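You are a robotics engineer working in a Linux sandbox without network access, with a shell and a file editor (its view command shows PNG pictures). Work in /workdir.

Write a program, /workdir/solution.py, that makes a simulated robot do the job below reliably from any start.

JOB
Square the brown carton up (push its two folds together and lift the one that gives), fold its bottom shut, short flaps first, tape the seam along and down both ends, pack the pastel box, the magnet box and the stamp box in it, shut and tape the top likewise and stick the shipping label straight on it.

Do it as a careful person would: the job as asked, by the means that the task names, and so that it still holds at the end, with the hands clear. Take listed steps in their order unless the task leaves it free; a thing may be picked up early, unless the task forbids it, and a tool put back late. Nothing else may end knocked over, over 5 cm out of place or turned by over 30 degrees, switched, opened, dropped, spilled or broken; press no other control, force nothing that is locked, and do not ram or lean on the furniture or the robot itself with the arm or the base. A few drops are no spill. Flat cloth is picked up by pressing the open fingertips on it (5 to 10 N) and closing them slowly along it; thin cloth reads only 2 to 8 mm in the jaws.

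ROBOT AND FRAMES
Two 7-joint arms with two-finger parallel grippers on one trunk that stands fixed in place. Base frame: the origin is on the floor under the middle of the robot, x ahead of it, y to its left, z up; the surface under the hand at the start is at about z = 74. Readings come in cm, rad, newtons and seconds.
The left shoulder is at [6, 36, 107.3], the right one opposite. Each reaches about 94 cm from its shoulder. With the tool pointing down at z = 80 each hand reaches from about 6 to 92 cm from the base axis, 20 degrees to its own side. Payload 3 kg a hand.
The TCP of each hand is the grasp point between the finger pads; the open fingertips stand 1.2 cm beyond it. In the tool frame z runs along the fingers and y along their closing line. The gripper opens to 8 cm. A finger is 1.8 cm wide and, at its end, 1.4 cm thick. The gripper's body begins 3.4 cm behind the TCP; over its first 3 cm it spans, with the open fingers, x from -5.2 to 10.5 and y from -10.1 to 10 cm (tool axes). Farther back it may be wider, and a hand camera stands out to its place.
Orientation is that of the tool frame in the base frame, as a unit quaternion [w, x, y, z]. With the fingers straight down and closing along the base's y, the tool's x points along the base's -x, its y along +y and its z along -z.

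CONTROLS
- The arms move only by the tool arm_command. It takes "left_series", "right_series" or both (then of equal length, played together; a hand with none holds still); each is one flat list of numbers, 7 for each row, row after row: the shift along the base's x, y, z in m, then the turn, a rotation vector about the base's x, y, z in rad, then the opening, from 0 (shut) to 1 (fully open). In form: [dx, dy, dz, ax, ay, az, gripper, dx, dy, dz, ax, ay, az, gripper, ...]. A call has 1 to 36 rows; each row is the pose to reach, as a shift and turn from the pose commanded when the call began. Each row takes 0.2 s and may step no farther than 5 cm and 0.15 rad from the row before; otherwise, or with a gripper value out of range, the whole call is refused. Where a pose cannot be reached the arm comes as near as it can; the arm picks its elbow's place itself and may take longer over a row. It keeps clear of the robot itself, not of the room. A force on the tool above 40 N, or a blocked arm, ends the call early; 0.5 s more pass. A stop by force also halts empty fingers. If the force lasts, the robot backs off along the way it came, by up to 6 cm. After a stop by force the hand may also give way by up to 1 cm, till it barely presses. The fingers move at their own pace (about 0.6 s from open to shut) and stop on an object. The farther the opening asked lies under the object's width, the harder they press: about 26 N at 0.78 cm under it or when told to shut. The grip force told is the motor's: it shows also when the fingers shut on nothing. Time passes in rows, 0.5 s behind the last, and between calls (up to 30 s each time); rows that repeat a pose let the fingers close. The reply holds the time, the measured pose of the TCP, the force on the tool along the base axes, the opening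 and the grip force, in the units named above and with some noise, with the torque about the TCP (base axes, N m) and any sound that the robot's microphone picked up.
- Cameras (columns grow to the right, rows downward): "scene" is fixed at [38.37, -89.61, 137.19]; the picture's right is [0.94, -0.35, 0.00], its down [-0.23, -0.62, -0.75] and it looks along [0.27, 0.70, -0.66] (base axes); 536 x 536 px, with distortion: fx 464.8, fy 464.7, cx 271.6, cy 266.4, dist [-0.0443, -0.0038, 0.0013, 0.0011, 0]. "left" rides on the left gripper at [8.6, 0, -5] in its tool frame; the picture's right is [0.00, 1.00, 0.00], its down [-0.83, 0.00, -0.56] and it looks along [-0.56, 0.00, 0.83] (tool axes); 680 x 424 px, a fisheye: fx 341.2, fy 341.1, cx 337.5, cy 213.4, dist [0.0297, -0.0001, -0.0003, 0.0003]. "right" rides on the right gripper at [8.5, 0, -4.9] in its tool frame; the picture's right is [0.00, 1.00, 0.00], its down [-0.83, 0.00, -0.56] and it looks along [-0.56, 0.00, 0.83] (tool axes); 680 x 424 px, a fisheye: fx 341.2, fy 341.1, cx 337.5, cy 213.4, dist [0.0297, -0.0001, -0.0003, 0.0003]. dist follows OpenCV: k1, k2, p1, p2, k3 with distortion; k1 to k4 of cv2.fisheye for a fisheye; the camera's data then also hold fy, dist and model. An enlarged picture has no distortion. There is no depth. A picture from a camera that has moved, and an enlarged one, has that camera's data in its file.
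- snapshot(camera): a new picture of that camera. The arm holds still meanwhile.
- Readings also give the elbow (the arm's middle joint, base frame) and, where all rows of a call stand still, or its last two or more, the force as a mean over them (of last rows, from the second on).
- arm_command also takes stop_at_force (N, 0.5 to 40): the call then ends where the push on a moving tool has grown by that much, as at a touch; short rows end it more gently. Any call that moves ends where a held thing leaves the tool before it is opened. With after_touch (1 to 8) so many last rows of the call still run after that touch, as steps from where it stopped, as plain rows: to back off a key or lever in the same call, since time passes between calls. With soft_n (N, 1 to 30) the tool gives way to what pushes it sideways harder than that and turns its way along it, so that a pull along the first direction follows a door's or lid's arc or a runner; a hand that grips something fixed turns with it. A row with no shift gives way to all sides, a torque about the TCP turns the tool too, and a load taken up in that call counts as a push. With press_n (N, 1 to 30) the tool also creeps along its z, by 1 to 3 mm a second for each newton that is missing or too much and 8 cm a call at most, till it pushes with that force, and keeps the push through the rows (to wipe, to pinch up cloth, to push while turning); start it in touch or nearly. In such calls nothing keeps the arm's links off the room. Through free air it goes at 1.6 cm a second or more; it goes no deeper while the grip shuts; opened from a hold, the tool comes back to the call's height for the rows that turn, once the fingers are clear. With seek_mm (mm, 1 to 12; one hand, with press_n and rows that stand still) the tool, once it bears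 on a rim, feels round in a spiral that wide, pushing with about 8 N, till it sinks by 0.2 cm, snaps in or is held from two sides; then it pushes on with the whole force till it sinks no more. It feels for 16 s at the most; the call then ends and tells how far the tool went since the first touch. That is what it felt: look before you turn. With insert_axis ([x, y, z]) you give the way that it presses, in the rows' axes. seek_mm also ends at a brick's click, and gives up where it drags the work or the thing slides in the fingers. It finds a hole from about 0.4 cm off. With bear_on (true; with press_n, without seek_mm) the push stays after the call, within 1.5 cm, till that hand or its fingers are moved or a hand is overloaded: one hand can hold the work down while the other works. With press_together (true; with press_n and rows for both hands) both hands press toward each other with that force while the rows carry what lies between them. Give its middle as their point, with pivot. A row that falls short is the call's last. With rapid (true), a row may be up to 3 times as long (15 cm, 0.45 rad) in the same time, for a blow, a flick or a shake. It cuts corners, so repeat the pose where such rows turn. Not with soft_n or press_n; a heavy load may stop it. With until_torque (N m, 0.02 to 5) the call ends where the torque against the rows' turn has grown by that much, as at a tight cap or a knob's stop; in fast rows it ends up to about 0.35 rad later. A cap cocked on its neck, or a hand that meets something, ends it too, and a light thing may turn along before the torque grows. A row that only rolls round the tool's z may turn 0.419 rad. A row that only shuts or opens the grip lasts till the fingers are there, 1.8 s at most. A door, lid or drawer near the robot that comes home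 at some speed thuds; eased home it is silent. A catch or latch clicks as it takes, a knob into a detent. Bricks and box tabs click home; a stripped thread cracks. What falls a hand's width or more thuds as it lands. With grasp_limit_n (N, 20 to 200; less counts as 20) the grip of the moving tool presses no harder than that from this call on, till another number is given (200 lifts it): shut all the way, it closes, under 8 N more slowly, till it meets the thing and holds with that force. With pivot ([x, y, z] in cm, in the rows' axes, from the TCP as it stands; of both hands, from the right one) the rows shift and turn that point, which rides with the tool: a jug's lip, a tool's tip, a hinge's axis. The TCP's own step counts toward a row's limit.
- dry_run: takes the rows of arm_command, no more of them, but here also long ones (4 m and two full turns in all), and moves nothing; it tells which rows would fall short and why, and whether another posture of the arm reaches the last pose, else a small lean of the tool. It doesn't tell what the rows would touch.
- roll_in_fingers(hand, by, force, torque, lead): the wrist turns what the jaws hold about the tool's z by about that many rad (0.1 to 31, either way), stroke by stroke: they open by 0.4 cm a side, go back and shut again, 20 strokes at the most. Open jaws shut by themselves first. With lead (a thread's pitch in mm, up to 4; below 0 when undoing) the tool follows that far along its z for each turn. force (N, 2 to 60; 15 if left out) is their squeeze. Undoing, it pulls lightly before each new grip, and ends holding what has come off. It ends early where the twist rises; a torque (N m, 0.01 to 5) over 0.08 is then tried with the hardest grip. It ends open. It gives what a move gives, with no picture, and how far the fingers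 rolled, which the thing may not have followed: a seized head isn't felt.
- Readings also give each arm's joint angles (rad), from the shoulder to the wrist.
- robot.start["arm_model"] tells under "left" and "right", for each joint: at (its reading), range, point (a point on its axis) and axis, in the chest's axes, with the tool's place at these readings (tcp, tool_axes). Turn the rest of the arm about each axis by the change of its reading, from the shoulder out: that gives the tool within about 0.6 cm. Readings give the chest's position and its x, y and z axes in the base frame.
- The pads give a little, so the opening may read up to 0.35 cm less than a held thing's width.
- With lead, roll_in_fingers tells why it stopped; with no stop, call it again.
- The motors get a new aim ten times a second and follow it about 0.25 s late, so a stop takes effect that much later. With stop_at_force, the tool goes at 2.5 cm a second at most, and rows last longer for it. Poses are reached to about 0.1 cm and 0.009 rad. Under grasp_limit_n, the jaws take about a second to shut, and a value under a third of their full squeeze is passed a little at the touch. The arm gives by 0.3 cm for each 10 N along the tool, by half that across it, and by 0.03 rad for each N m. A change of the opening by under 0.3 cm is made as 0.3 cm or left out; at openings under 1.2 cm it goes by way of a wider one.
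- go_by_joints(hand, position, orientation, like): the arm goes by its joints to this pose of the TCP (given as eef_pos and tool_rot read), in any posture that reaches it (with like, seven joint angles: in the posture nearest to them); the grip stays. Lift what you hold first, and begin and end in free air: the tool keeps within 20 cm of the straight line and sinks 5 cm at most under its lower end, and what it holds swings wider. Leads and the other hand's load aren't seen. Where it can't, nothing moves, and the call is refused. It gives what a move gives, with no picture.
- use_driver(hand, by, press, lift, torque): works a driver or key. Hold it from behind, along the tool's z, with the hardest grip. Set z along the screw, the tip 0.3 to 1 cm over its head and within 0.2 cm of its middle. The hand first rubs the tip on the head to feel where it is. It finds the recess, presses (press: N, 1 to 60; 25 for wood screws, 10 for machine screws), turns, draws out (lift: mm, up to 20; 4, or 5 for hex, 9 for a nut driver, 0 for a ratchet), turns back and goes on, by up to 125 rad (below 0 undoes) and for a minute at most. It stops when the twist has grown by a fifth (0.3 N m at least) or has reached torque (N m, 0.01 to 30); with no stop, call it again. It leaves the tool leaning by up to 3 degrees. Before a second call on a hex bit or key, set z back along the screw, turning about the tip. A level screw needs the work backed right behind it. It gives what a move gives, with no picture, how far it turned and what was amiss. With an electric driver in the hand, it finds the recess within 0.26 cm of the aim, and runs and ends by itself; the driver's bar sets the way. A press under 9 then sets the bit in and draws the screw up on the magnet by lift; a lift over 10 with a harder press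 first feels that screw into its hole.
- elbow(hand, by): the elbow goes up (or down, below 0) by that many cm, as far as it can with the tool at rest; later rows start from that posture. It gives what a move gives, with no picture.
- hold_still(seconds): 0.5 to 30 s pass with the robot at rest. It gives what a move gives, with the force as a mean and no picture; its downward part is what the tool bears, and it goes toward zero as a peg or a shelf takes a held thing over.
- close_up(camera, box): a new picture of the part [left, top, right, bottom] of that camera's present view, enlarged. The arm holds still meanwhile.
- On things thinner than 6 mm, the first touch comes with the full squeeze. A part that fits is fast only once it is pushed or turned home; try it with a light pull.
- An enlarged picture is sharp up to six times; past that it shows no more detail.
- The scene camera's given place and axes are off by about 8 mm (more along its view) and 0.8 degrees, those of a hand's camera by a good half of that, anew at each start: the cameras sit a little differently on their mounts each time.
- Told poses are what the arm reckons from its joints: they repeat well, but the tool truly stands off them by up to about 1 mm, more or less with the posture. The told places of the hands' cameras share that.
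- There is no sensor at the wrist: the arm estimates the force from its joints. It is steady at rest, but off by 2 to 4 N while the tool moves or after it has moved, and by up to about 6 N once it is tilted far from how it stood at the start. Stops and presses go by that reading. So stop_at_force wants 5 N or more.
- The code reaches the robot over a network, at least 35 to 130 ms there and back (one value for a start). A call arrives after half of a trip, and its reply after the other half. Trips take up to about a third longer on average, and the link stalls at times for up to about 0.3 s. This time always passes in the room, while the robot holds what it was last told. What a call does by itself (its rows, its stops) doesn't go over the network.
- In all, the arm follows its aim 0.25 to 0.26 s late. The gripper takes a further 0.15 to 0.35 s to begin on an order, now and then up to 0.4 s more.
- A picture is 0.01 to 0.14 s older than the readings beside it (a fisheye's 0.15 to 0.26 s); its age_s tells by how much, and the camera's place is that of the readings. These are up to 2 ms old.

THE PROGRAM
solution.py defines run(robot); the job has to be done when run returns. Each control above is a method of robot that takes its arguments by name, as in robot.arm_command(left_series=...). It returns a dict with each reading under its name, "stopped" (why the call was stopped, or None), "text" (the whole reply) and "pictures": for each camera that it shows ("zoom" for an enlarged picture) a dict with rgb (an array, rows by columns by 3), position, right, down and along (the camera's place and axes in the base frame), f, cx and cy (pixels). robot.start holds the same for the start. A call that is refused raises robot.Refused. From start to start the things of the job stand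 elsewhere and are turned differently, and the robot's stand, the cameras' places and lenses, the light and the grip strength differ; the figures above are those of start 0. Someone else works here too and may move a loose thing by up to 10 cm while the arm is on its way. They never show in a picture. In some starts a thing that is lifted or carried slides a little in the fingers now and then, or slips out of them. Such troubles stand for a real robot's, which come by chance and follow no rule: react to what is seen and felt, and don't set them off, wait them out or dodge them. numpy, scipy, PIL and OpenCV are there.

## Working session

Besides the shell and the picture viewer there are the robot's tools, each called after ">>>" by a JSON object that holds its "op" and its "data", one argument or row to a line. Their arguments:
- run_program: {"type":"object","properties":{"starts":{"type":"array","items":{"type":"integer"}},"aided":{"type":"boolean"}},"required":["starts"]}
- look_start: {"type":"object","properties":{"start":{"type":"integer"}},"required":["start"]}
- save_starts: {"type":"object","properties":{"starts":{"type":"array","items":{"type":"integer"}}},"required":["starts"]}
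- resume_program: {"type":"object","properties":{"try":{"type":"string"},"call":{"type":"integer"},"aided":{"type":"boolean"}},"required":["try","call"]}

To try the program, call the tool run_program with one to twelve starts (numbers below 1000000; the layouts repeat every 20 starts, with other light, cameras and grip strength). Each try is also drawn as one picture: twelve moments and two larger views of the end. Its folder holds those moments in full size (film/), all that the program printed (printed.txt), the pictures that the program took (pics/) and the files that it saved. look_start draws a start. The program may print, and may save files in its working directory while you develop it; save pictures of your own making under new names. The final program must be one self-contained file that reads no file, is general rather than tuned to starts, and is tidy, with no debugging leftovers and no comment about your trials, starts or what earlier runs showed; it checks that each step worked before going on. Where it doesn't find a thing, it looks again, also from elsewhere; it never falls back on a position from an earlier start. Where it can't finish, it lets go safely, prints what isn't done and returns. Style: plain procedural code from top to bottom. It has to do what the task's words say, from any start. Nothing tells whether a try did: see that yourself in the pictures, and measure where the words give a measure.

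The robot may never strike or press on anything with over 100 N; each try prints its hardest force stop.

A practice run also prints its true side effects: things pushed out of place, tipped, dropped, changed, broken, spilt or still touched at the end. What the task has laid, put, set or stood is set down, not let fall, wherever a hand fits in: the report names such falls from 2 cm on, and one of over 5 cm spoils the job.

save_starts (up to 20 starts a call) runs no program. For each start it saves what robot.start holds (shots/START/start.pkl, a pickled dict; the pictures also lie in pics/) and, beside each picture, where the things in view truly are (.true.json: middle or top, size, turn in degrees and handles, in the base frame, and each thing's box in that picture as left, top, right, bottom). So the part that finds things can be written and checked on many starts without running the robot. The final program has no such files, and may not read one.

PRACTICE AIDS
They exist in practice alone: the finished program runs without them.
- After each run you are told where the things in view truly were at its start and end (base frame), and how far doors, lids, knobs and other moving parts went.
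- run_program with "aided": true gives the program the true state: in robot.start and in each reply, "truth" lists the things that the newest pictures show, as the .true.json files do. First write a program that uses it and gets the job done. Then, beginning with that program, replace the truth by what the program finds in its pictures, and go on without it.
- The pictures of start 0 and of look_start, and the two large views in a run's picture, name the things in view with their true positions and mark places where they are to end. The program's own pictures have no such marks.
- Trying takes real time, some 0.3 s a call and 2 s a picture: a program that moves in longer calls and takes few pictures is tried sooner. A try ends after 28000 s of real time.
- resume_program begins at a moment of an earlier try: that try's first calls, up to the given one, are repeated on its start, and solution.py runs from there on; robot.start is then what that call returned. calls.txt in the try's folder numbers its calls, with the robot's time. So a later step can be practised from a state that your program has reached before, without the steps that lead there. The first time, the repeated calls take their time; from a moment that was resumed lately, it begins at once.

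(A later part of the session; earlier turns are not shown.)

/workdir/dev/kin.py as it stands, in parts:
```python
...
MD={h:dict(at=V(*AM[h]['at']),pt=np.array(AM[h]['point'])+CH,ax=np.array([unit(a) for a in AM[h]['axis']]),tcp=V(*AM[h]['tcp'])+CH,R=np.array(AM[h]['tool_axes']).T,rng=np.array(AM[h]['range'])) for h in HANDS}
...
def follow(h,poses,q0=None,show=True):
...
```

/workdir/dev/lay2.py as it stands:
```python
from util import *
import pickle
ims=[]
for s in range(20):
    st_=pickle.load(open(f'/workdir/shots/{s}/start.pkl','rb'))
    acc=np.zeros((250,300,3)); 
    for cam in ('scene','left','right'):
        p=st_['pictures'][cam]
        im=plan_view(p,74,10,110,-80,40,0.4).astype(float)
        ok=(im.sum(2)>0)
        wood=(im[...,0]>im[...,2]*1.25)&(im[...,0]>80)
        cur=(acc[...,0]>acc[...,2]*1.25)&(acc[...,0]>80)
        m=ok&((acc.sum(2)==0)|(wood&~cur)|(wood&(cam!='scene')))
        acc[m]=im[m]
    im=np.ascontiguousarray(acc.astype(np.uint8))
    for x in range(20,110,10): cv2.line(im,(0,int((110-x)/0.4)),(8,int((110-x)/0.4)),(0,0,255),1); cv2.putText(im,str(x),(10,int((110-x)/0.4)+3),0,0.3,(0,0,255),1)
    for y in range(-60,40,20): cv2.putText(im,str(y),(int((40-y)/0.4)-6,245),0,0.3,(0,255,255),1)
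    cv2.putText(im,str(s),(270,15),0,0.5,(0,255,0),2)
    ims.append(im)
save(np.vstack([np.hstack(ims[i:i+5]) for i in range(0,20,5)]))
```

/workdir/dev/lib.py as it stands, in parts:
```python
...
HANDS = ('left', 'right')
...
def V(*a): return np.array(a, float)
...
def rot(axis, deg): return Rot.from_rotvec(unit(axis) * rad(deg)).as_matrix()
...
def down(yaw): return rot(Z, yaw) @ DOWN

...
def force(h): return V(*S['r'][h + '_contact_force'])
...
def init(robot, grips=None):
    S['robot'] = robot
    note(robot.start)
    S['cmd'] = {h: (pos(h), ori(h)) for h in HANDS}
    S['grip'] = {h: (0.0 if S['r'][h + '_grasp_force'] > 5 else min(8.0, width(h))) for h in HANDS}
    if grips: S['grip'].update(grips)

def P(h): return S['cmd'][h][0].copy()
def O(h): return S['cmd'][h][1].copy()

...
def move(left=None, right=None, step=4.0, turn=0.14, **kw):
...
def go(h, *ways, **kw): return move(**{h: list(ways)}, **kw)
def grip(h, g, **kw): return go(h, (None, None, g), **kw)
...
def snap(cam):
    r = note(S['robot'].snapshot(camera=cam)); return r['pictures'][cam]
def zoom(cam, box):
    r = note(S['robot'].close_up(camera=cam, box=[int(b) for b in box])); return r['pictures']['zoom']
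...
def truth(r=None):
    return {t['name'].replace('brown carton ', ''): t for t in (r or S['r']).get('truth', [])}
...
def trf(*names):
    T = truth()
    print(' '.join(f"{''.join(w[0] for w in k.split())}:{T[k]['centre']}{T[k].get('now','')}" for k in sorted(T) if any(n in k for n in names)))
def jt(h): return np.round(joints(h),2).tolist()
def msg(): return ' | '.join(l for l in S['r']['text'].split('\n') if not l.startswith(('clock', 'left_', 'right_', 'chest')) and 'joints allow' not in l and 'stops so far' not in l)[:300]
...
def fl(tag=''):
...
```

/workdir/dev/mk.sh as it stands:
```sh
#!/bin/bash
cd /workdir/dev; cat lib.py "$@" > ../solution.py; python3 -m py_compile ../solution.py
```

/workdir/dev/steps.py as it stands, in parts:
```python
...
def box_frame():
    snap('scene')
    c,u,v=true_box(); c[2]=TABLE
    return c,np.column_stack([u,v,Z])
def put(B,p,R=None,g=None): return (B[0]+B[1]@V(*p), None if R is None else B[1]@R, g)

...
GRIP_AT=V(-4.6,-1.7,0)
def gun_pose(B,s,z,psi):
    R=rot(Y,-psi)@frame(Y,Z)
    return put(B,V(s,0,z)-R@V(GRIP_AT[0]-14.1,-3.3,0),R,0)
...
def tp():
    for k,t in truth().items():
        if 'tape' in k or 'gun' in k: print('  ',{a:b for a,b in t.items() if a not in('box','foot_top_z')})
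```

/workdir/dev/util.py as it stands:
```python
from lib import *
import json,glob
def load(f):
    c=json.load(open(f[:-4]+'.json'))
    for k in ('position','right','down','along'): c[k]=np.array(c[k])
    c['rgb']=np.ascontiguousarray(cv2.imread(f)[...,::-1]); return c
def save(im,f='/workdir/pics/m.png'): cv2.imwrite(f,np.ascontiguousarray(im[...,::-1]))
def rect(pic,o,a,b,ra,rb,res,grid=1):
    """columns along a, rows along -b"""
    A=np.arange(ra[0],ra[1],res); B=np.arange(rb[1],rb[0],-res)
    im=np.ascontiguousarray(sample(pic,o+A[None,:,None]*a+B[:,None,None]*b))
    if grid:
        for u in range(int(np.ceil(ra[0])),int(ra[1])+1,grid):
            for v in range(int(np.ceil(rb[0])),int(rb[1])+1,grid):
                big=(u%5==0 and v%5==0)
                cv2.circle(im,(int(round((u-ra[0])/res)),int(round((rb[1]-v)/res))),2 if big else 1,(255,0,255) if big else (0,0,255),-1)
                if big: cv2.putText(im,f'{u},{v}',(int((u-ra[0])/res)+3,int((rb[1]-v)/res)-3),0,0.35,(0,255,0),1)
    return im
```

```bash
cd /workdir/dev; python3 lay2.py; python3 - <<'E'
import json,glob,pickle,numpy as np
for s in range(20):
    T={}
    for f in glob.glob(f'/workdir/shots/{s}/pics/*.true.json'):
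        d=json.load(open(f))
        for t in (d if isinstance(d,list) else d['things']): T[t['name']]=t
    st=pickle.load(open(f'/workdir/shots/{s}/start.pkl','rb'))
    def g(n):
        t=T.get(n)
        return f"({t['centre'][0]:.0f},{t['centre'][1]:.0f},{t['yaw']:.0f})" if t else '?'
    print(s,'C',g('brown carton'),'P',g('pastel box'),'M',g('magnet box'),'S',g('stamp box'),'F',g('label feeder'),'G',g('red tape gun'),'L',np.round(st['left_eef_pos']).tolist(),'R',np.round(st['right_eef_pos']).tolist())
E
```

```text
0 C (61,-26,-90) P (49,-7,79) M (56,10,-86) S (58,-8,36) F (75,2,-90) G ? L [63.0, 4.0, 100.0] R [56.0, -41.0, 103.0]
1 C (69,-14,-77) P (56,24,-50) M (55,4,3) S (65,4,-136) F (74,22,-59) G (63,-51,10) L [56.0, 21.0, 105.0] R [57.0, -34.0, 103.0]
2 C (66,-20,-98) P (56,1,-178) M (54,12,116) S (81,-0,51) F (81,14,-106) G (68,-56,10) L [66.0, 19.0, 106.0] R [52.0, -37.0, 101.0]
3 C (46,-15,-78) P (57,17,81) M (59,1,179) S (71,-4,145) F (72,11,-93) G ? L [60.0, 20.0, 98.0] R [48.0, -26.0, 100.0]
4 C (50,-26,-95) P (40,6,102) M (49,5,59) S (54,-6,-112) F (69,4,-85) G ? L [56.0, 4.0, 100.0] R [52.0, -34.0, 99.0]
5 C (44,-17,-86) P (47,29,-138) M (33,14,149) S (48,7,152) F (63,16,-102) G (48,-51,10) L [58.0, 24.0, 103.0] R [61.0, -29.0, 99.0]
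6 C (45,-12,-110) P (35,10,-95) M (46,7,-137) S (69,4,-47) F (62,17,-89) G ? L [62.0, 27.0, 99.0] R [53.0, -19.0, 107.0]
7 C (57,-18,-83) P (62,-0,-12) M (58,23,68) S (50,12,-159) F ? G ? L [63.0, 21.0, 108.0] R [53.0, -25.0, 106.0]
8 C (66,-24,-80) P (49,-1,-114) M (82,-3,-77) S (66,-5,-25) F ? G ? L [42.0, 58.0, 103.0] R [45.0, -26.0, 103.0]
9 C (49,-17,-102) P (41,3,172) M (42,13,80) S (52,6,-83) F (66,10,-97) G ? L [67.0, 15.0, 98.0] R [57.0, -28.0, 101.0]
10 C (58,-29,-91) P (49,5,70) M (70,-8,-27) S (51,-11,-20) F (67,4,-84) G ? L [66.0, 12.0, 102.0] R [48.0, -33.0, 108.0]
11 C (44,-14,-85) P (35,15,-73) M (44,9,-115) S (67,10,20) F (57,24,-70) G (48,-51,10) L [63.0, 24.0, 98.0] R [58.0, -27.0, 99.0]
12 C (45,-21,-91) P (36,9,-77) M (46,-1,80) S (59,-2,85) F (54,13,-90) G ? L [41.0, 5.0, 106.0] R [56.0, -34.0, 101.0]
13 C (72,-11,-87) P (54,17,-91) M (62,6,-101) S (66,17,73) F (83,16,-61) G ? L [55.0, 19.0, 98.0] R [51.0, -19.0, 98.0]
14 C ? P (48,-6,127) M (49,10,-50) S (66,-4,-118) F ? G (63,-66,10) L [41.0, 4.0, 106.0] R [54.0, -40.0, 105.0]
15 C (54,-11,-96) P (48,6,16) M (45,16,89) S (36,4,16) F (69,18,-75) G (53,-51,10) L [62.0, 22.0, 99.0] R [62.0, -32.0, 103.0]
16 C (42,-22,-7) P (36,1,-51) M (48,18,38) S (51,4,-24) F (63,11,-96) G (48,-56,10) L [48.0, 7.0, 101.0] R [49.0, -33.0, 99.0]
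17 C (61,-25,-91) P (61,10,-90) M (57,-5,146) S (68,-3,-30) F (72,11,-79) G ? L [48.0, 7.0, 101.0] R [48.0, -39.0, 100.0]
18 C (52,-7,-95) P (48,15,-78) M (59,23,5) S (68,6,104) F (75,23,-55) G ? L [55.0, 28.0, 99.0] R [66.0, -16.0, 107.0]
19 C (58,-22,-52) P (58,13,-16) M (53,-2,17) S (80,-12,124) F (80,8,-97) G (63,-61,10) L [59.0, 12.0, 99.0] R [46.0, -38.0, 106.0]
```

View /workdir/pics/m.png

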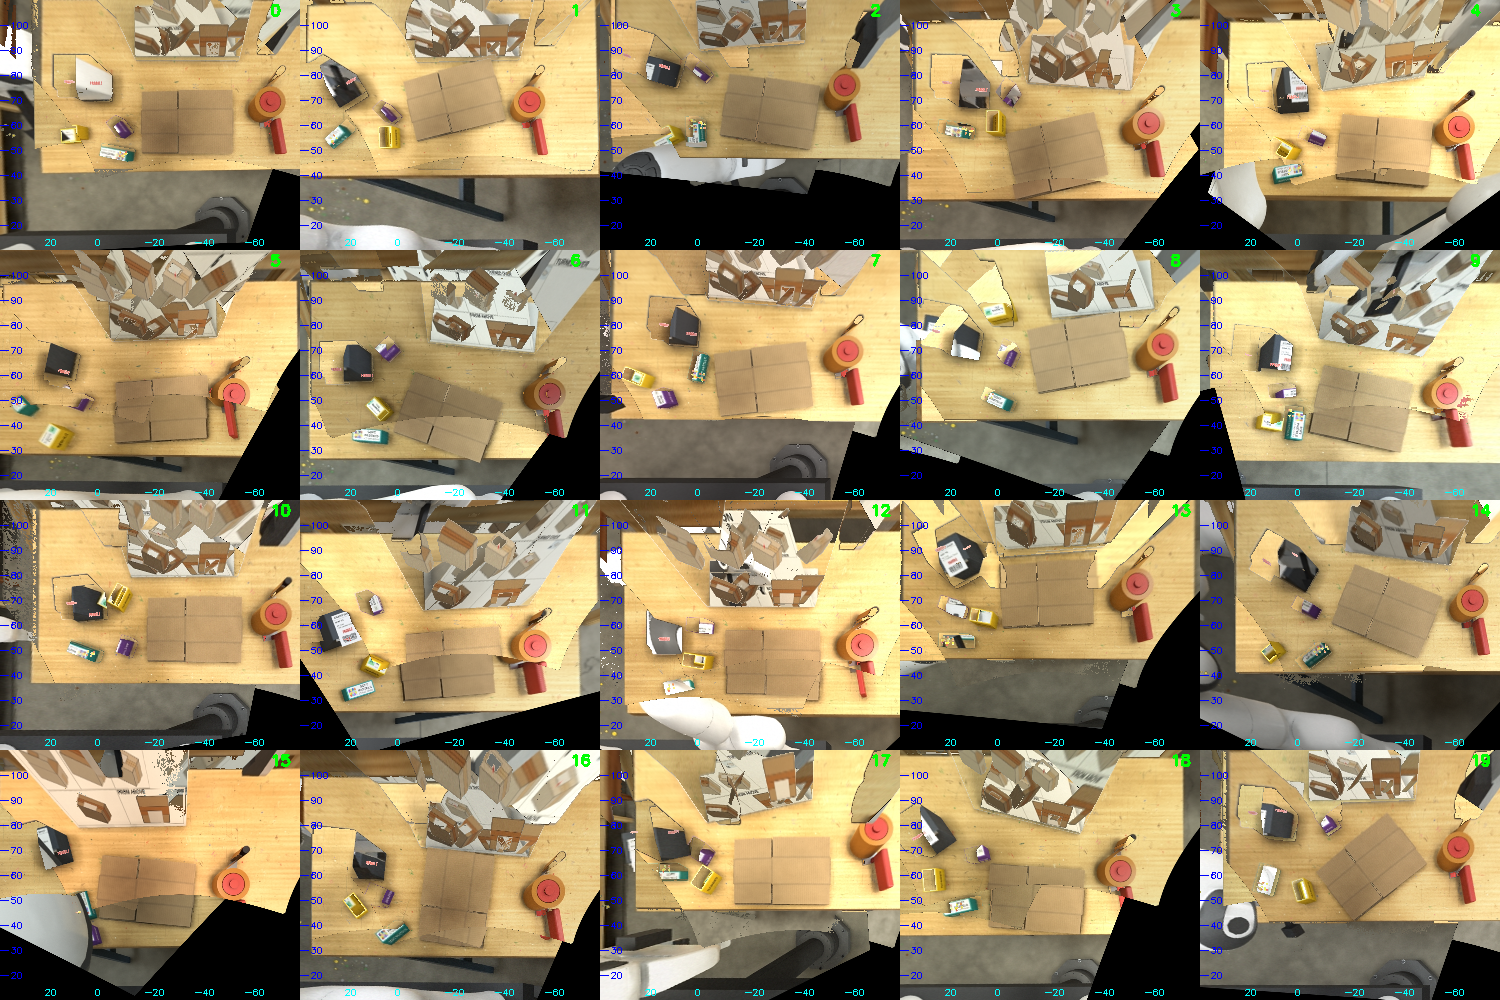

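```bash
cd /workdir; tail -5 runs/027_start12/calls.txt; tail -c 900 runs/027_start12/printed.txt; echo; tail -3 runs/026_start12/calls.txt; cat > dev/k3.py <<'E'
from kin import *
exec(open('/workdir/dev/steps.py').read())
def press(B,s,z,tilt,roll,gap=0,cam=1):
    R=rot(X,-s*tilt)@down(-s*90*cam)
    return put(B,V(0,s*(7.85+gap+0.92*abs(R[1,0])),z)-R[:,2]*1.2,R,8)
for c,beta in (((48,-20),20),((50,-26),0),((62,-12),0),((60,-28),0),((55,-12),0)):
  B=(V(*c,74),rot(Z,beta))
  for sgn in (1,-1):
    out=''
    for h,s in (('left',1),('right',-1)):
        W=[press(B,s,25,55,0)[:2],press(B,s,12,55,0)[:2],press(B,s,24,55,0)[:2],press(B,s,24,88,0)[:2]]
        p,R=W[-1]
        for a in range(30,181,30): W.append((p,rot(B[1][:,1],sgn*a)@R))
        W+=[press(B,s,24,55,0,cam=-1)[:2],press(B,s,6,55,0,cam=-1)[:2]]
        r=follow(h,W,show=False)
        out+=f"{h} err {max(x[1] for x in r):.1f} margin {min(x[2] for x in r):.2f} q7 {r[1][0][6]:.1f}->{r[-1][0][6]:.1f} wrist {np.round(r[-1][3][4])} elb {np.round(r[-1][3][3])} | "
    print(c,beta,sgn,out)
E
cd dev; python3 k3.py; python3 -c "
from kin import *
print(MD['left']['rng']);print(MD['left']['pt']);print(MD['left']['ax'])"
```

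```text
124 218.7 s arm_command
125 219.6 s arm_command
126 221.5 s arm_command
127 223.3 s arm_command
128 223.6 s close_up
[-12.5  13.4  58. ] F[-9.1, 1.0, -0.4] T0.83 [0.1, 8.0] 
[-13.2  13.4  46. ] F[-3.2, 1.7, -4.7] T0.26 [0.1, 8.0] 
[-13.2  12.4  46. ] F[-2.3, 1.0, -3.3] T0.3 [0.1, 8.0] 
[-13.2  11.6  46. ] F[-2.7, 0.9, -2.6] T0.22 [0.1, 8.0] 
[-13.2  10.8  46. ] F[-2.6, 1.1, -3.2] T0.14 [0.1, 8.0] 
[-13.2  10.   46. ] F[-1.5, 0.8, -2.4] T0.23 [0.1, 8.0] 
[-13.2   9.3  46. ] F[-2.0, 0.6, -2.4] T0.19 [0.1, 8.0] 
[-13.2   8.6  46. ] F[-1.7, 0.9, -3.1] T0.28 [0.1, 8.0] 
[-13.7   8.6  43. ] F[-3.0, 0.2, -3.0] T0.33 [0.1, 8.0] 
[-14.2   8.6  40. ] F[-3.5, 1.3, -3.0] T0.41 [0.1, 8.0] 
[-15.2   8.6  35. ] F[-2.9, 0.8, -4.0] T0.35 [0.1, 8.0] 
[-17.    8.6  25. ] F[-2.9, 0.9, -3.2] T0.13 [0.1, 8.0] 
[-20.    8.6  12. ] F[-2.8, 0.2, -3.0] T0.06 [0.1, 8.0] 
[-23.    8.6  -3. ] F[-16.1, 0.9, 9.3] T0.38 [0.1, 8.1] heard: snap

128 222.7 s arm_command
129 224.5 s arm_command
130 224.6 s close_up
(48, -20) 20 1 left err 10.4 margin 0.00 q7 -1.1->1.7 wrist [30.  2. 92.] elb [ 38.  35. 112.] | right err 0.0 margin 0.69 q7 -2.7->0.3 wrist [ 53. -41.  99.] elb [ 29. -34. 130.] | 
(48, -20) 20 -1 left err 29.4 margin 0.00 q7 -1.1->-3.6 wrist [34.  8. 86.] elb [ 33.  25. 121.] | right err 39.6 margin 0.00 q7 -2.7->-3.6 wrist [ 46. -53.  94.] elb [ 11. -68. 100.] | 
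(50, -26) 0 1 left err 0.0 margin 0.10 q7 -1.9->0.6 wrist [45. -4. 98.] elb [ 35.  28. 119.] | right err 0.0 margin 0.57 q7 -2.7->0.3 wrist [ 47. -48.  99.] elb [ 28. -36. 132.] | 
(50, -26) 0 -1 left err 8.3 margin 0.00 q7 -1.9->-3.4 wrist [48.  5. 86.] elb [ 39.  38. 105.] | right err 42.1 margin 0.00 q7 -2.7->-3.6 wrist [ 39. -57.  92.] elb [  2. -67. 100.] | 
(62, -12) 0 1 left err 0.0 margin 0.84 q7 -2.1->0.9 wrist [55. 11. 97.] elb [ 35.  33. 122.] | right err 0.0 margin 0.78 q7 -2.4->0.6 wrist [ 57. -34.  98.] elb [ 31. -36. 128.] | 
(62, -12) 0 -1 left err 17.3 margin 0.00 q7 -2.1->-3.6 wrist [57. 19. 90.] elb [ 35.  50. 100.] | right err 27.9 margin 0.00 q7 -2.4->-3.6 wrist [ 54. -44.  93.] elb [ 21. -64. 100.] | 
(60, -28) 0 1 left err 0.0 margin 0.23 q7 -1.6->1.0 wrist [52. -4. 96.] elb [ 34.  23. 118.] | right err 0.0 margin 0.76 q7 -2.5->0.5 wrist [ 56. -50.  99.] elb [ 31. -40. 128.] | 
(60, -28) 0 -1 left err 18.1 margin 0.00 q7 -1.6->-3.6 wrist [56.  3. 89.] elb [ 38.  36. 100.] | right err 33.2 margin 0.00 q7 -2.5->-3.6 wrist [ 49. -59.  95.] elb [ 11. -68. 101.] | 
(55, -12) 0 1 left err 0.0 margin 0.89 q7 -2.4->0.7 wrist [50. 10. 98.] elb [ 34.  35. 125.] | right err 0.0 margin 0.65 q7 -2.5->0.5 wrist [ 51. -34.  99.] elb [ 28. -34. 131.] | 
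(55, -12) 0 -1 left err 58.3 margin 0.00 q7 -2.4->-3.6 wrist [ 49.  13. 105.] elb [ 11.   4. 102.] | right err 41.4 margin 0.00 q7 -2.5->-3.6 wrist [ 47. -44.  90.] elb [ 16. -66.  99.] | 
[[-2.86234  2.86234]
 [-1.72788  1.72788]
 [-2.86234  2.86234]
 [ 0.10472  3.03687]
 [-2.86234  2.86234]
 [-0.57596  3.12414]
 [-3.64774  2.07694]]
[[  6.    36.   107.3 ]
 [  6.    36.   107.3 ]
 [ 16.52  30.97 136.67]
 [ 23.14  27.09 133.63]
 [ 55.3    8.34 121.09]
 [ 55.3    8.34 121.09]
 [ 62.86   3.86 110.39]]
[[ 0.00000000e+00  0.00000000e+00 -1.00000000e+00]
 [ 4.31505036e-01  9.02110528e-01  0.00000000e+00]
 [-3.32991700e-01  1.59296030e-01 -9.29376836e-01]
 [ 4.95203494e-01  8.68306126e-01 -2.86002018e-02]
 [-7.39306558e-01  4.38403889e-01  5.11104534e-01]
 [ 5.10180591e-01  8.60067279e-01  1.99992391e-04]
 [ 9.99999950e-05 -2.99999985e-04  9.99999950e-01]]
```

```bash
cd /workdir/dev; cat > e20.py <<'E'
def press(B,s,z,tilt,gap,cam=1):
    R=rot(X,-s*tilt)@down(-s*90*cam)
    return put(B,V(0,s*(7.85+gap+0.92*abs(R[1,0])),z)-R[:,2]*1.2,R,8)
def run(robot):
    init(robot,{'left':8,'right':0})
    B=(V(48.55,-20.55,74),rot(Z,20))
    def run_to(*a,step=0.8,turn=0.06):
        go('right',*[gun_pose(B,*w) for w in a],step=step,turn=turn)
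        F=B[1].T@force('right')
        print(' ',a[-1],f"F{F[0]:.0f},{F[2]:.0f}",msg()[:30],end=';')
        return 'snap' in msg()
    run_to((-12.5,13.4,58)); run_to((-13.3,13.4,58))
    if not run_to((-13.8,13.4,22)): run_to((-17,12,50),(-27,12,15),step=2,turn=0.12)
    run_to((-18,14,22),(-18,26,22),step=2,turn=0.12)
    go('left',(P('left')+V(0,8,14),))
    c=V(47.9,-60.6,76.9); g=c+rot(Z,10)@GRIP_AT
    go('right',(g+Z*24,down(10)),(g+Z*2,),step=3,turn=0.1); snap('right'); tp()
    go('right',(g-Z*0.5,),step=0.5,stop_at_force=6); print(st('right'),g); grip('right',5); go('right',(g+Z*20,)); snap('right'); tp()
    B=box_frame(); fl('taped')
    def both(B,z,tilt,gap,cam=1): return {h:[press(B,s,z,tilt,gap,cam)] for h,s in (('left',1),('right',-1))}
    move(**both(B,24,45,6)); move(**both(B,12,45,2)); fl(st('left')+st('right')+msg())
    move(**both(B,12,45,-0.35),step=0.5); fl(st('left')+st('right')+msg())
    B1=(V(50,-21,74),rot(Z,-10))
    move(**both(B,17,45,-0.35),step=1.5); fl(st('left')+st('right')+msg())
    def mix(f): return (B[0]+(B1[0]-B[0])*f,rot(Z,-30*f)@B[1])
    move(**{h:[press(mix(f),s,17+4*f,45+45*f,-0.35) for f in np.linspace(0.1,1,10)] for h,s in (('left',1),('right',-1))}); fl(st('left')+st('right')+msg()); trf('wall'); print(jt('left'),jt('right'))
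    for a in range(2):
        move(**{h:[(P(h),rot(B1[1][:,1],k)@O(h)) for k in (45,90)] for h in HANDS}); print(st('left')+st('right')+msg(),jt('left'),jt('right')); snap('scene')
    trf('wall')
    move(**{h:[press(B1,s,21-9*f,90-45*f,-0.35,-1) for f in np.linspace(0.1,1,10)] for h,s in (('left',1),('right',-1))}); fl(st('left')+st('right')+msg()); trf('wall')
    move(**both(B1,6.2,45,-0.35,-1),step=1); fl(st('left')+st('right')+msg()); trf('wall'); snap('scene')
E
./mk.sh steps.py e20.py
```

```text
(no output)
```

>>> {"op": "resume_program", "data": {
  "try": "025_start12",
  "call": 110,
  "aided": true
}}

```text
start 12: the program ran to its end; ended at 246 s after 24 calls; force stops 3, the hardest at 54 N; side effects: parcel back bottom is still touched; picture: runs/029_start12/film.png
truly, at the start (base frame, cm): brown carton middle [45.3, -21.1, 74.2], turned -91.0 degrees; pastel box middle [35.9, 8.7, 75.3], turned -77.0 degrees; brown carton inside top [40.8, -21.0, 81.8], turned -91.0 degrees; magnet box middle [46.0, -1.3, 75.6], turned 80.0 degrees; stamp box middle [59.0, -2.4, 75.8], turned 85.0 degrees; shipping label middle [51.2, 12.8, 81.5], turned -90.0 degrees; brown carton back top flap middle [53.8, -36.3, 75.1], turned to 0.0 degrees (shut 90.0, open 0.0); brown carton back wall middle [44.9, -36.1, 75.1], turned to 178.0 degrees (shut 90.0, open 0.0); carton leaflet middle [76.6, -24.3, 87.3], turned -90.0 degrees; brown carton right wall middle [44.9, -39.6, 74.4], turned to 2.0 degrees (shut 90.0, open 0.0); brown carton front top flap middle [54.1, -21.3, 74.2], turned to 0.0 degrees (shut 90.0, open 0.0); brown carton left top flap middle [53.8, -17.8, 74.8], turned to 0.0 degrees (shut 90.0, open 0.0); label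 feeder middle [53.8, 12.8, 77.7], turned -90.0 degrees; brown carton left wall middle [45.3, -17.6, 74.8], turned to 2.0 degrees (shut 90.0, open 0.0); brown carton back bottom flap middle [36.1, -35.9, 75.1], turned to 0.0 degrees (shut 90.0, open 0.0); brown carton right bottom flap middle [36.4, -39.4, 74.4], turned to -0.0 degrees (shut 90.0, open 0.0)
truly, at the end (base frame, cm): brown carton middle [38.5, -27.7, 86.6], turned 6.0 degrees; pastel box middle [35.9, 8.7, 75.3], turned -77.0 degrees; brown carton inside top [37.7, -20.1, 91.1], turned 6.0 degrees; magnet box middle [46.0, -1.3, 75.6], turned 80.0 degrees; stamp box middle [59.0, -2.4, 75.8], turned 85.0 degrees; shipping label middle [51.2, 12.8, 81.5], turned -90.0 degrees; brown carton right wall middle [48.9, -18.8, 86.6], turned to 89.0 degrees (shut 90.0, open 0.0); brown carton right bottom flap middle [45.1, -19.2, 91.3], turned to 89.9 degrees (shut 90.0, open 0.0); brown carton front bottom flap middle [38.1, -23.9, 91.7], turned to 90.2 degrees (shut 90.0, open 0.0); brown carton back bottom flap middle [37.5, -16.2, 91.7], turned to 90.2 degrees (shut 90.0, open 0.0); brown carton front top flap middle [38.5, -27.7, 77.8], turned to 0.6 degrees (shut 90.0, open 0.0); brown carton right top flap middle [48.9, -18.9, 78.2], turned to 0.0 degrees (shut 90.0, open 0.0); brown carton back wall middle [37.1, -12.4, 86.6], turned to 91.0 degrees (shut 90.0, open 0.0); brown carton left bottom flap middle [30.5, -20.9, 91.3], turned to 89.9 degrees (shut 90.0, open 0.0); brown carton back top flap middle [37.1, -12.5, 77.8], turned to 1.8 degrees (shut 90.0, open 0.0); brown carton left wall middle [26.7, -21.2, 86.6], turned to 89.0 degrees (shut 90.0, open 0.0)
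truly, parts that move: brown carton back top flap turns from 90 (shut) to 0 (open) degrees: 0 at the start, 0 to 7.6 on the way, 1.8 at the end; brown carton back wall turns from 90 (shut) to 0 (open) degrees: 178 at the start, 91 to 178 on the way, 91 at the end; brown carton right wall turns from 90 (shut) to 0 (open) degrees: 2 at the start, 2 to 89 on the way, 89 at the end; brown carton front top flap turns from 90 (shut) to 0 (open) degrees: 0 at the start, 0 to 0.6 on the way, 0.6 at the end; brown carton left top flap turns from 90 (shut) to 0 (open) degrees: 0 at the start, 0 to 0 on the way, 0 at the end; brown carton left wall turns from 90 (shut) to 0 (open) degrees: 2 at the start, 2 to 89 on the way, 89 at the end; brown carton back bottom flap turns from 90 (shut) to 0 (open) degrees: 0 at the start, 0 to 90.3 on the way, 90.2 at the end; brown carton right bottom flap turns from 90 (shut) to 0 (open) degrees: -0 at the start, -0 to 90 on the way, 89.9 at the end
  (-12.5, 13.4, 58) F-9,-0 ;  (-13.3, 13.4, 58) F-1,-3 ;  (-13.8, 13.4, 22) F-3,-4 heard: snap;  (-18, 26, 22) F-1,-4 ;   {'name': 'red tape gun', 'centre': [48.1, -60.5, 78.8], 'size': [30.7, 12.5, 5.8], 'yaw': 11.0, 'tilt': 0, 'handles': [[39.3, -63.9, 78.9]]}
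R[43.92, -63.1, 76.91] F[-1.1, 0.2, -2.1] STOP  [ 43.66508624 -63.0729548   76.9       ]
   {'name': 'red tape gun', 'centre': [48.1, -60.5, 76.9], 'size': [30.7, 12.5, 5.8], 'yaw': 11.0, 'tilt': 0, 'handles': [[39.3, -63.9, 76.9]]}
taped nopose b:90,?,90,90 t:0,0,?,1 
L[44.4, -9.1, 85.38] F[1.1, 0.3, -0.4] R[52.16, -30.42, 86.84] F[-1.6, 0.5, 1.3]  nopose b:90,?,90,90 t:0,0,0,1 
L[45.25, -10.99, 85.32] F[-2.3, 6.7, 0.2] R[51.52, -28.55, 86.89] F[2.4, -6.3, 0.6]  nopose b:90,?,90,90 t:0,0,0,1 
L[45.26, -11.0, 90.29] F[-2.9, 6.6, -2.9] R[51.57, -28.56, 91.84] F[0.9, -6.3, -0.6]  nopose b:90,?,90,90 t:0,0,0,1 
L[51.39, -12.32, 93.51] F[-1.3, -1.2, -1.4] R[48.42, -29.53, 95.04] F[-3.1, 0.0, 0.7]  nopose b:90,?,90,90 t:0,0,0,0 
bw:[48.2, -13.8, 86.6]91.0 lw:[37.3, -22.1, 86.6]89.0
[1.03, 0.66, -0.54, 2.0, 2.08, 1.59, -2.52] [-1.88, 1.53, 1.28, 2.63, -0.01, 0.65, -1.85]
L[52.52, -12.39, 95.91] F[-1.7, 1.0, 5.1] STOP R[48.44, -29.65, 95.1] F[-2.7, -0.5, 1.3] STOP stopped in row 7 (left hand): the force on the tool passed its limit at 45 N (the readings are from after the stop); the commanded pose is now the measured one [0.95, 0.61, -0.46, 1.98, 2.05, 1.56, -1.82] [-1.84, 1.38, 1.32, 2.62, 0.26, 0.67, -1.31]
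L[52.79, -12.41, 96.31] F[5.5, -0.9, 14.2] R[48.42, -29.73, 95.15] F[-2.5, 0.3, 0.2]  [0.84, 0.58, -0.34, 1.97, 2.0, 1.48, -0.24] [-1.72, 1.01, 1.32, 2.57, 0.75, 0.87, -0.1]
bw:[40.1, -12.3, 86.6]91.0 lw:[29.1, -20.4, 86.8]89.0
L[51.76, -12.48, 92.9] F[1.0, -0.8, 1.1] STOP R[48.45, -29.82, 91.1] F[-2.4, 0.5, 0.7] STOP stopped in row 13 (left hand): the force on the tool passed its limit at 53 N (the readings are from after the stop); the commanded pose is now the measured one nopose b:90,90,90,90 t:0,0,0,2 
bw:[37.1, -12.4, 86.6]91.0 lw:[26.7, -21.3, 86.6]89.0
L[51.93, -12.77, 92.87] F[0.7, -0.2, 2.2] STOP R[48.46, -29.87, 89.38] F[-2.2, -0.3, -0.8] STOP stopped in row 4 (left hand): the force on the tool passed its limit at 54 N (the readings are from after the stop); the commanded pose is now the measured one nopose b:90,90,90,90 t:0,0,1,2 
bw:[37.1, -12.4, 86.6]91.0 lw:[26.7, -21.2, 86.6]89.0
```

View /workdir/runs/029_start12/film.png

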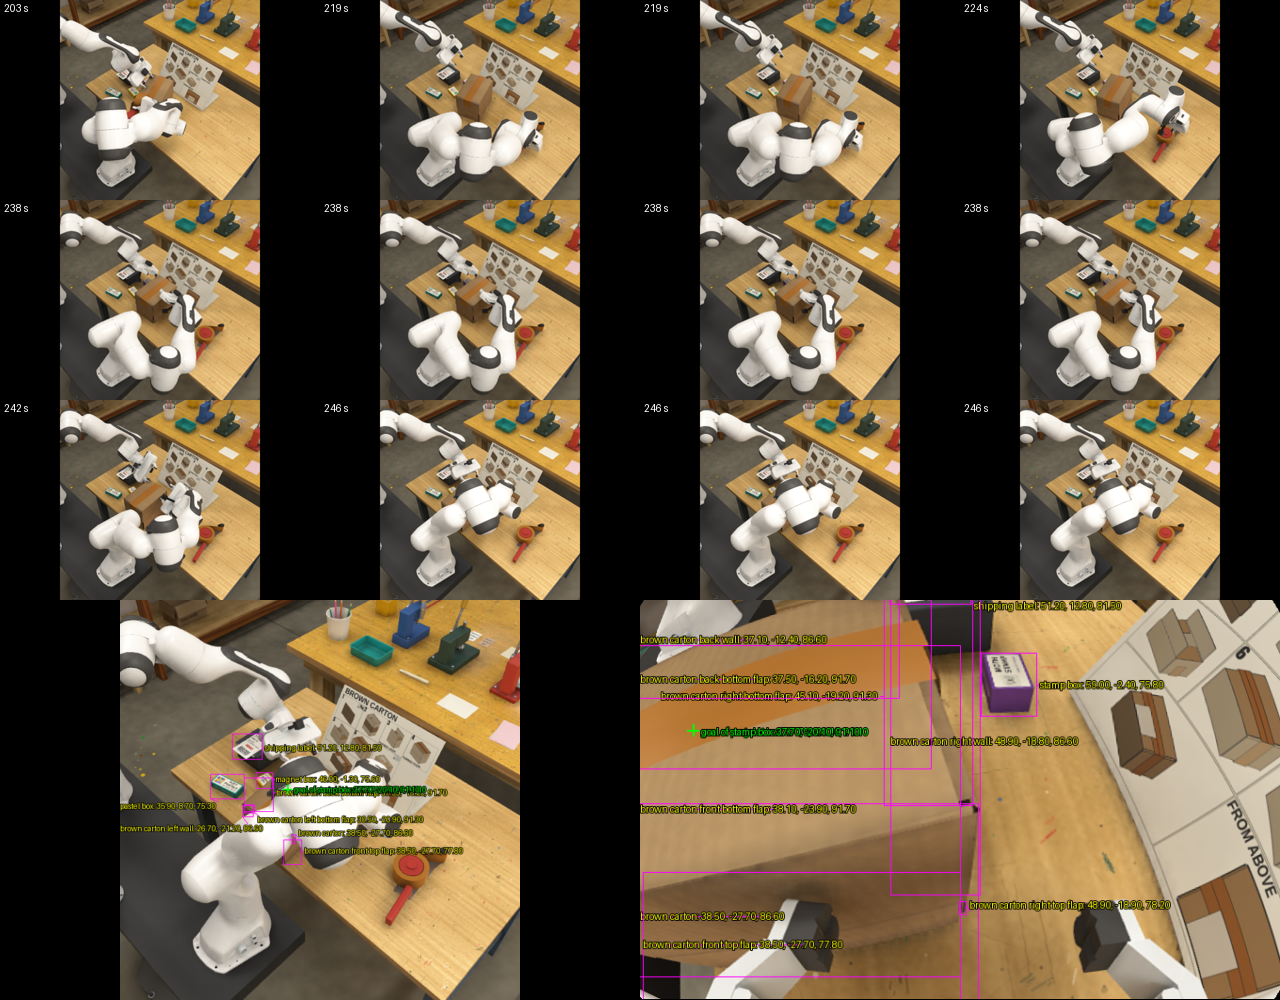

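```bash
cd /workdir; tail -26 runs/029_start12/calls.txt; grep -h -i "short\|joints allow\|commanded" runs/*/printed.txt | cut -c1-420 | sort | uniq | head -12
```

```text
109 202.8 s arm_command
110 203.6 s arm_command
111 204.6 s arm_command
112 205.5 s arm_command
113 209.1 s arm_command
114 211.5 s arm_command
115 213.1 s arm_command
116 219.2 s arm_command
117 219.3 s snapshot
118 221.2 s arm_command
119 222.4 s arm_command
120 224.1 s arm_command
121 224.2 s snapshot
122 224.4 s snapshot
123 228.6 s arm_command
124 229.9 s arm_command
125 231.6 s arm_command
126 233.0 s arm_command
127 235.7 s arm_command
128 237.7 s arm_command
129 237.8 s snapshot
130 241.7 s arm_command
131 241.8 s snapshot
132 244.9 s arm_command
133 246.2 s arm_command
134 246.3 s snapshot
10 L[56.16, -13.13, 88.69] F[-5.0, -3.0, 5.5] R[34.36, -30.13, 88.82] F[2.3, 1.1, 4.2] right hand out of reach, approached as far as the arm can: row 2 (row 2: joint 4 at its end (1 is at the shoulder); short by 0.7 cm and 0.0 rad) c[46.2, -23.4, 86.6] y38 th88 b:160,152,-0,-1 t:0,0,1,-0 
3 L[59.77, -10.13, 99.62] F[-0.5, 1.1, 1.8] R[30.27, -33.43, 100.27] F[-1.1, -1.2, -0.1] right hand out of reach, approached as far as the arm can: row 3 (row 3: joint 2, 4 at its end (1 is at the shoulder); short by 0.6 cm and 0.0 rad) c[46.2, -23.4, 86.6] y38 th88 b:-1,-0,-0,-1 t:0,0,1,? 
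5 L[41.72, -17.64, 98.0] F[-6.0, 5.5, 2.0] STOP R[51.66, -29.24, 98.76] F[3.8, -4.6, 0.5] STOP stopped in row 11 (left hand): the force on the tool passed its limit at 40 N (the readings are from after the stop); the commanded pose is now the measured one c[46.6, -23.6, 86.6] y38 th90 b:83,79,15,14 t:?,0,-2,3 
9 L[41.81, -17.85, 97.56] F[-1.6, 5.7, 1.0] STOP R[51.69, -29.62, 98.68] F[2.9, -3.6, 0.9] STOP stopped in row 3 (left hand): the force on the tool passed its limit at 46 N (the readings are from after the stop); the commanded pose is now the measured one c[46.8, -24.0, 86.6] y38 th90 b:83,79,14,15 t:?,0,2,1 
L[35.62, -20.17, 103.68] F[-0.4, -0.1, 1.6] R[59.89, -24.4, 103.56] F[-0.6, 1.4, -0.6] left hand out of reach, approached as far as the arm can: row 1 (row 1: the arm would meet the other arm; short by 0.6 cm and 0.035 rad) c[47.8, -22.2, 86.6] y-1 th88 b:73,73,-1,-2 t:0,0,0,? 
L[41.89, -27.14, 96.59] F[-0.6, -1.4, 3.7] STOP stopped in row 3 (left hand): the force on the tool changed by as much as was asked; the commanded pose now lies on the row's line, as far along as the tool got c[46.8, -24.2, 86.6] y38 th88 b:83,78,4,4 t:?,0,0,0 
L[41.91, -27.03, 96.59] F[0.2, -1.4, 7.9] STOP stopped in row 12 (left hand): the force on the tool passed its limit at 40 N (the readings are from after the stop); the commanded pose is now the measured one c[46.5, -23.9, 86.6] y38 th88 b:83,79,5,4 t:?,0,0,0 
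L[45.0, -8.2, 75.9] F[0.1, -0.8, -0.5] STOP:stopped in row 17 (right hand): the force on the tool passed its limit at 40 N (the readings are from after the stop); the commanded pose is now the measured one R[45.0, -49.6, 76.5] F[-1.5, 0.6, 0.5] STOP:stopped in row 17 (right hand): the force on the tool passed its limit at 40 N (the readings are from after the stop); the commanded pose is now the measured one
L[45.0, -9.1, 75.4] F[-0.4, 2.6, -0.1] STOP:stopped in row 1 (right hand): the force on the tool changed by as much as was asked; the commanded pose now lies on the row's line, as far along as the tool gotR[45.0, -48.0, 76.0] F[-0.8, -1.4, -0.3] STOP:stopped in row 1 (right hand): the force on the tool changed by as much as was asked; the commanded pose now lies on the row's line, as far along as the tool got C[45.5,
L[51.76, -12.48, 92.9] F[1.0, -0.8, 1.1] STOP R[48.45, -29.82, 91.1] F[-2.4, 0.5, 0.7] STOP stopped in row 13 (left hand): the force on the tool passed its limit at 53 N (the readings are from after the stop); the commanded pose is now the measured one nopose b:90,90,90,90 t:0,0,0,2 
L[51.93, -12.77, 92.87] F[0.7, -0.2, 2.2] STOP R[48.46, -29.87, 89.38] F[-2.2, -0.3, -0.8] STOP stopped in row 4 (left hand): the force on the tool passed its limit at 54 N (the readings are from after the stop); the commanded pose is now the measured one nopose b:90,90,90,90 t:0,0,1,2 
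L[52.52, -12.39, 95.91] F[-1.7, 1.0, 5.1] STOP R[48.44, -29.65, 95.1] F[-2.7, -0.5, 1.3] STOP stopped in row 7 (left hand): the force on the tool passed its limit at 45 N (the readings are from after the stop); the commanded pose is now the measured one [0.95, 0.61, -0.46, 1.98, 2.05, 1.56, -1.82] [-1.84, 1.38, 1.32, 2.62, 0.26, 0.67, -1.31]
```

```bash
cd /workdir/dev; cat > e21.py <<'E'
def press(B,s,z,tilt,gap,cam=1):
    R=rot(X,-s*tilt)@down(-s*90*cam)
    return put(B,V(0,s*(7.85+gap+0.92*abs(R[1,0])),z)-R[:,2]*1.2,R,8)
def run(robot):
    init(robot,{'left':8,'right':8})
    B=(V(48.5,-19.9,74),rot(Z,20))
    snap('scene'); trf('wall','brown')
    def both(B,z,tilt,gap,cam=1): return {h:[press(B,s,z,tilt,gap,cam)] for h,s in (('left',1),('right',-1))}
    def rep(t,B): print(t,[np.round(B[1].T@force(h),1).tolist() for h in HANDS],msg()[:80]); trf('wall')
    move(**both(B,24,45,6)); move(**both(B,12,45,2))
    G=-0.5
    move(**both(B,12,45,G),step=0.5); rep('sq',B)
    B1=(V(50,-21,74),rot(Z,-10))
    move(**both(B,13.5,45,G),step=1.5); rep('up',B)
    def mix(f): return (B[0]+(B1[0]-B[0])*f,rot(Z,-30*f)@B[1])
    for k in range(5):
        move(**{h:[press(mix(f),s,13.5+7.5*f**2,45+45*f,G) for f in (0.2*k+0.1,0.2*k+0.2)] for h,s in (('left',1),('right',-1))}); rep(45+9*k+9,mix(0.2*k+0.2))
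    print(jt('left'),jt('right'))
    for a in range(2):
        move(**{h:[(P(h),rot(B1[1][:,1],k)@O(h)) for k in (45,90)] for h in HANDS}); snap('scene'); rep('roll',B1); print(jt('left'),jt('right'))
    move(**{h:[press(B1,s,21-9*f,90-45*f,G,-1) for f in np.linspace(0.1,1,10)] for h,s in (('left',1),('right',-1))}); rep('back',B1)
    move(**both(B1,7,45,G,-1),step=1); rep('down',B1); snap('scene')
E
./mk.sh steps.py e21.py
```

```text
(no output)
```

>>> {"op": "resume_program", "data": {
  "try": "029_start12",
  "call": 122,
  "aided": true
}}

```text
start 12: the program ran to its end; ended at 249 s after 17 calls; force stops 1, the hardest at 45 N; side effects: parcel is still touched; parcel back is still touched; picture: runs/030_start12/film.png
truly, at the start (base frame, cm): brown carton middle [45.3, -21.1, 74.2], turned -91.0 degrees; pastel box middle [35.9, 8.7, 75.3], turned -77.0 degrees; brown carton inside top [40.8, -21.0, 81.8], turned -91.0 degrees; magnet box middle [46.0, -1.3, 75.6], turned 80.0 degrees; stamp box middle [59.0, -2.4, 75.8], turned 85.0 degrees; shipping label middle [51.2, 12.8, 81.5], turned -90.0 degrees; brown carton back top flap middle [53.8, -36.3, 75.1], turned to 0.0 degrees (shut 90.0, open 0.0); brown carton back wall middle [44.9, -36.1, 75.1], turned to 178.0 degrees (shut 90.0, open 0.0); carton leaflet middle [76.6, -24.3, 87.3], turned -90.0 degrees; brown carton right wall middle [44.9, -39.6, 74.4], turned to 2.0 degrees (shut 90.0, open 0.0); brown carton front top flap middle [54.1, -21.3, 74.2], turned to 0.0 degrees (shut 90.0, open 0.0); brown carton left top flap middle [53.8, -17.8, 74.8], turned to 0.0 degrees (shut 90.0, open 0.0); label feeder middle [53.8, 12.8, 77.7], turned -90.0 degrees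; brown carton left wall middle [45.3, -17.6, 74.8], turned to 2.0 degrees (shut 90.0, open 0.0); brown carton back bottom flap middle [36.1, -35.9, 75.1], turned to 0.0 degrees (shut 90.0, open 0.0); brown carton right bottom flap middle [36.4, -39.4, 74.4], turned to -0.0 degrees (shut 90.0, open 0.0)
truly, at the end (base frame, cm): brown carton middle [50.1, -28.9, 79.2], turned 170.0 degrees; pastel box middle [35.9, 8.7, 75.3], turned -77.0 degrees; brown carton inside top [51.5, -21.3, 74.8], turned 170.0 degrees; magnet box middle [46.0, -1.3, 75.6], turned 80.0 degrees; stamp box middle [59.0, -2.4, 75.8], turned 85.0 degrees; shipping label middle [51.2, 12.8, 81.5], turned -90.0 degrees; brown carton back top flap middle [52.6, -13.8, 88.1], turned to 1.4 degrees (shut 90.0, open 0.0); brown carton front top flap middle [50.1, -28.8, 88.1], turned to 1.4 degrees (shut 90.0, open 0.0); brown carton back wall middle [52.6, -13.7, 79.2], turned to 90.9 degrees (shut 90.0, open 0.0); brown carton front bottom flap middle [50.8, -25.1, 74.2], turned to 90.2 degrees (shut 90.0, open 0.0); brown carton back bottom flap middle [51.9, -17.5, 74.2], turned to 90.2 degrees (shut 90.0, open 0.0); brown carton right top flap middle [40.3, -19.3, 87.7], turned to 0.0 degrees (shut 90.0, open 0.0); brown carton right wall middle [40.3, -19.3, 79.2], turned to 89.1 degrees (shut 90.0, open 0.0); brown carton right bottom flap middle [44.1, -19.9, 74.6], turned to 89.9 degrees (shut 90.0, open 0.0); brown carton left bottom flap middle [58.6, -22.6, 74.6], turned to 89.9 degrees (shut 90.0, open 0.0); brown carton left top flap middle [62.4, -23.2, 87.7], turned to 0.0 degrees (shut 90.0, open 0.0)
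truly, parts that move: brown carton back top flap turns from 90 (shut) to 0 (open) degrees: 0 at the start, 0 to 5.5 on the way, 1.4 at the end; brown carton back wall turns from 90 (shut) to 0 (open) degrees: 178 at the start, 90.9 to 178 on the way, 90.9 at the end; brown carton right wall turns from 90 (shut) to 0 (open) degrees: 2 at the start, 2 to 89.1 on the way, 89.1 at the end; brown carton front top flap turns from 90 (shut) to 0 (open) degrees: 0 at the start, 0 to 5.5 on the way, 1.4 at the end; brown carton left top flap turns from 90 (shut) to 0 (open) degrees: 0 at the start, 0 to 0 on the way, 0 at the end; brown carton left wall turns from 90 (shut) to 0 (open) degrees: 2 at the start, 2 to 89.1 on the way, 89.1 at the end; brown carton back bottom flap turns from 90 (shut) to 0 (open) degrees: 0 at the start, 0 to 90.3 on the way, 90.2 at the end; brown carton right bottom flap turns from 90 (shut) to 0 (open) degrees: -0 at the start, -0 to 89.9 on the way, 89.9 at the end
bw:[45.8, -12.5, 86.6]91.0 bc:[50.9, -27.0, 86.6] lw:[37.8, -23.7, 86.6]89.0
sq [[0.2, 10.7, 0.9], [-0.3, -10.4, 0.5]] 
bw:[45.9, -12.7, 86.6]91.0 lw:[37.9, -23.8, 86.6]89.0
up [[0.7, 10.0, -1.6], [-1.0, -9.8, -0.2]] 
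bw:[45.9, -12.7, 86.6]91.0 lw:[37.9, -23.8, 86.6]89.0
54 [[-0.5, 9.4, -1.6], [-0.9, -9.9, 0.4]] 
bw:[46.6, -12.8, 86.6]91.0 lw:[37.5, -23.0, 86.6]89.0
63 [[1.1, 9.3, -1.1], [-0.8, -8.1, -0.1]] 
bw:[47.3, -12.8, 86.6]91.0 lw:[37.2, -22.0, 86.6]89.0
72 [[-1.6, 8.7, -2.3], [-2.3, -8.6, 0.5]] 
bw:[48.0, -12.9, 86.6]91.0 lw:[37.0, -21.0, 86.6]89.0
81 [[0.7, 7.7, -3.1], [-1.9, -8.2, -0.6]] 
bw:[49.0, -13.0, 88.5]91.0 lw:[37.2, -19.9, 88.6]89.0
90 [[-0.1, 10.5, -1.1], [-3.7, -10.6, -0.5]] 
bw:[50.2, -13.2, 91.2]91.0 lw:[37.7, -18.8, 91.3]89.0
[1.04, 0.64, -0.56, 2.01, 2.08, 1.6, -2.49] [-1.88, 1.52, 1.28, 2.62, 0.02, 0.66, -1.88]
roll [[0.9, 10.8, 0.4], [-2.5, -10.1, -0.9]] taken
bw:[47.8, -12.7, 96.2]91.0 lw:[46.5, -20.3, 107.5]89.0
[0.92, 0.6, -0.41, 2.0, 2.02, 1.54, -0.95] [-1.78, 1.17, 1.32, 2.59, 0.57, 0.76, -0.71]
roll [[2.1, 10.7, -1.4], [-2.3, -9.0, 0.2]] taken
bw:[52.7, -13.6, 98.6]91.0 lw:[62.4, -23.2, 98.5]89.0 rw:[40.4, -19.2, 98.6]89.0
[0.8, 0.58, -0.29, 2.0, 1.97, 1.48, 0.6] [-1.64, 0.81, 1.26, 2.55, 0.94, 1.0, 0.6]
back [[1.0, 4.7, 0.8], [-1.6, -4.9, 1.0]] heard: thud
bw:[52.6, -13.6, 79.2]90.9 lw:[62.4, -23.2, 79.2]89.1 rw:[40.4, -19.2, 79.2]89.1
down [[-1.2, 3.1, -0.9], [-2.9, -0.8, 1.1]] stopped in row 5 (right hand): the force on the tool passed its limit at 45 N (t
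bw:[52.6, -13.7, 79.3]90.9 lw:[62.4, -23.2, 79.3]89.1 rw:[40.3, -19.3, 79.3]89.1
```

```bash
cd /workdir/dev; cat > e22.py <<'E'
def press(B,s,z,tilt,gap,cam=1,g=8):
    R=rot(X,-s*tilt)@down(-s*90*cam)
    return put(B,V(0,s*(7.85+gap+0.92*abs(R[1,0])),z)-R[:,2]*1.2,R,g)
def run(robot):
    init(robot,{'left':8,'right':8})
    B=(V(48.4,-19.8,74),rot(Z,20))
    def both(B,z,tilt,gap,cam=1,g=8): return {h:[press(B,s,z,tilt,gap,cam,g)] for h,s in (('left',1),('right',-1))}
    def rep(t): print(t,[np.round(B[1].T@force(h),1).tolist() for h in HANDS],msg()[:80],[t['centre'][2] for k,t in truth().items() if 'wall' in k][:1],end=' ')
    move(**both(B,24,45,6)); snap('scene')
    for tilt,G,g in ((45,-0.5,8),(45,-1.0,8),(45,-0.8,0),(60,-0.8,8),(70,-0.8,8),(76,-0.8,8),(82,-0.8,8)):
        move(**both(B,15,tilt,1,g=g))
        move(**both(B,15,tilt,G,g=g),step=0.5); rep(f'\n{tilt} {G} {g}')
        move(**both(B,14.4,tilt,G,g=g),step=0.5); rep('dn')
        move(**both(B,16.0,tilt,G,g=g),step=0.5); rep('up')
        robot.hold_still(seconds=3); move(**both(B,16.0,tilt,G,g=g)); rep('3s')
        move(**both(B,15,tilt,G,g=g),step=0.5)
        move(**both(B,15,tilt,1,g=g),step=0.5)
    zoom('left',[100,250,340,424])
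E
./mk.sh steps.py e22.py
```

```text
(no output)
```

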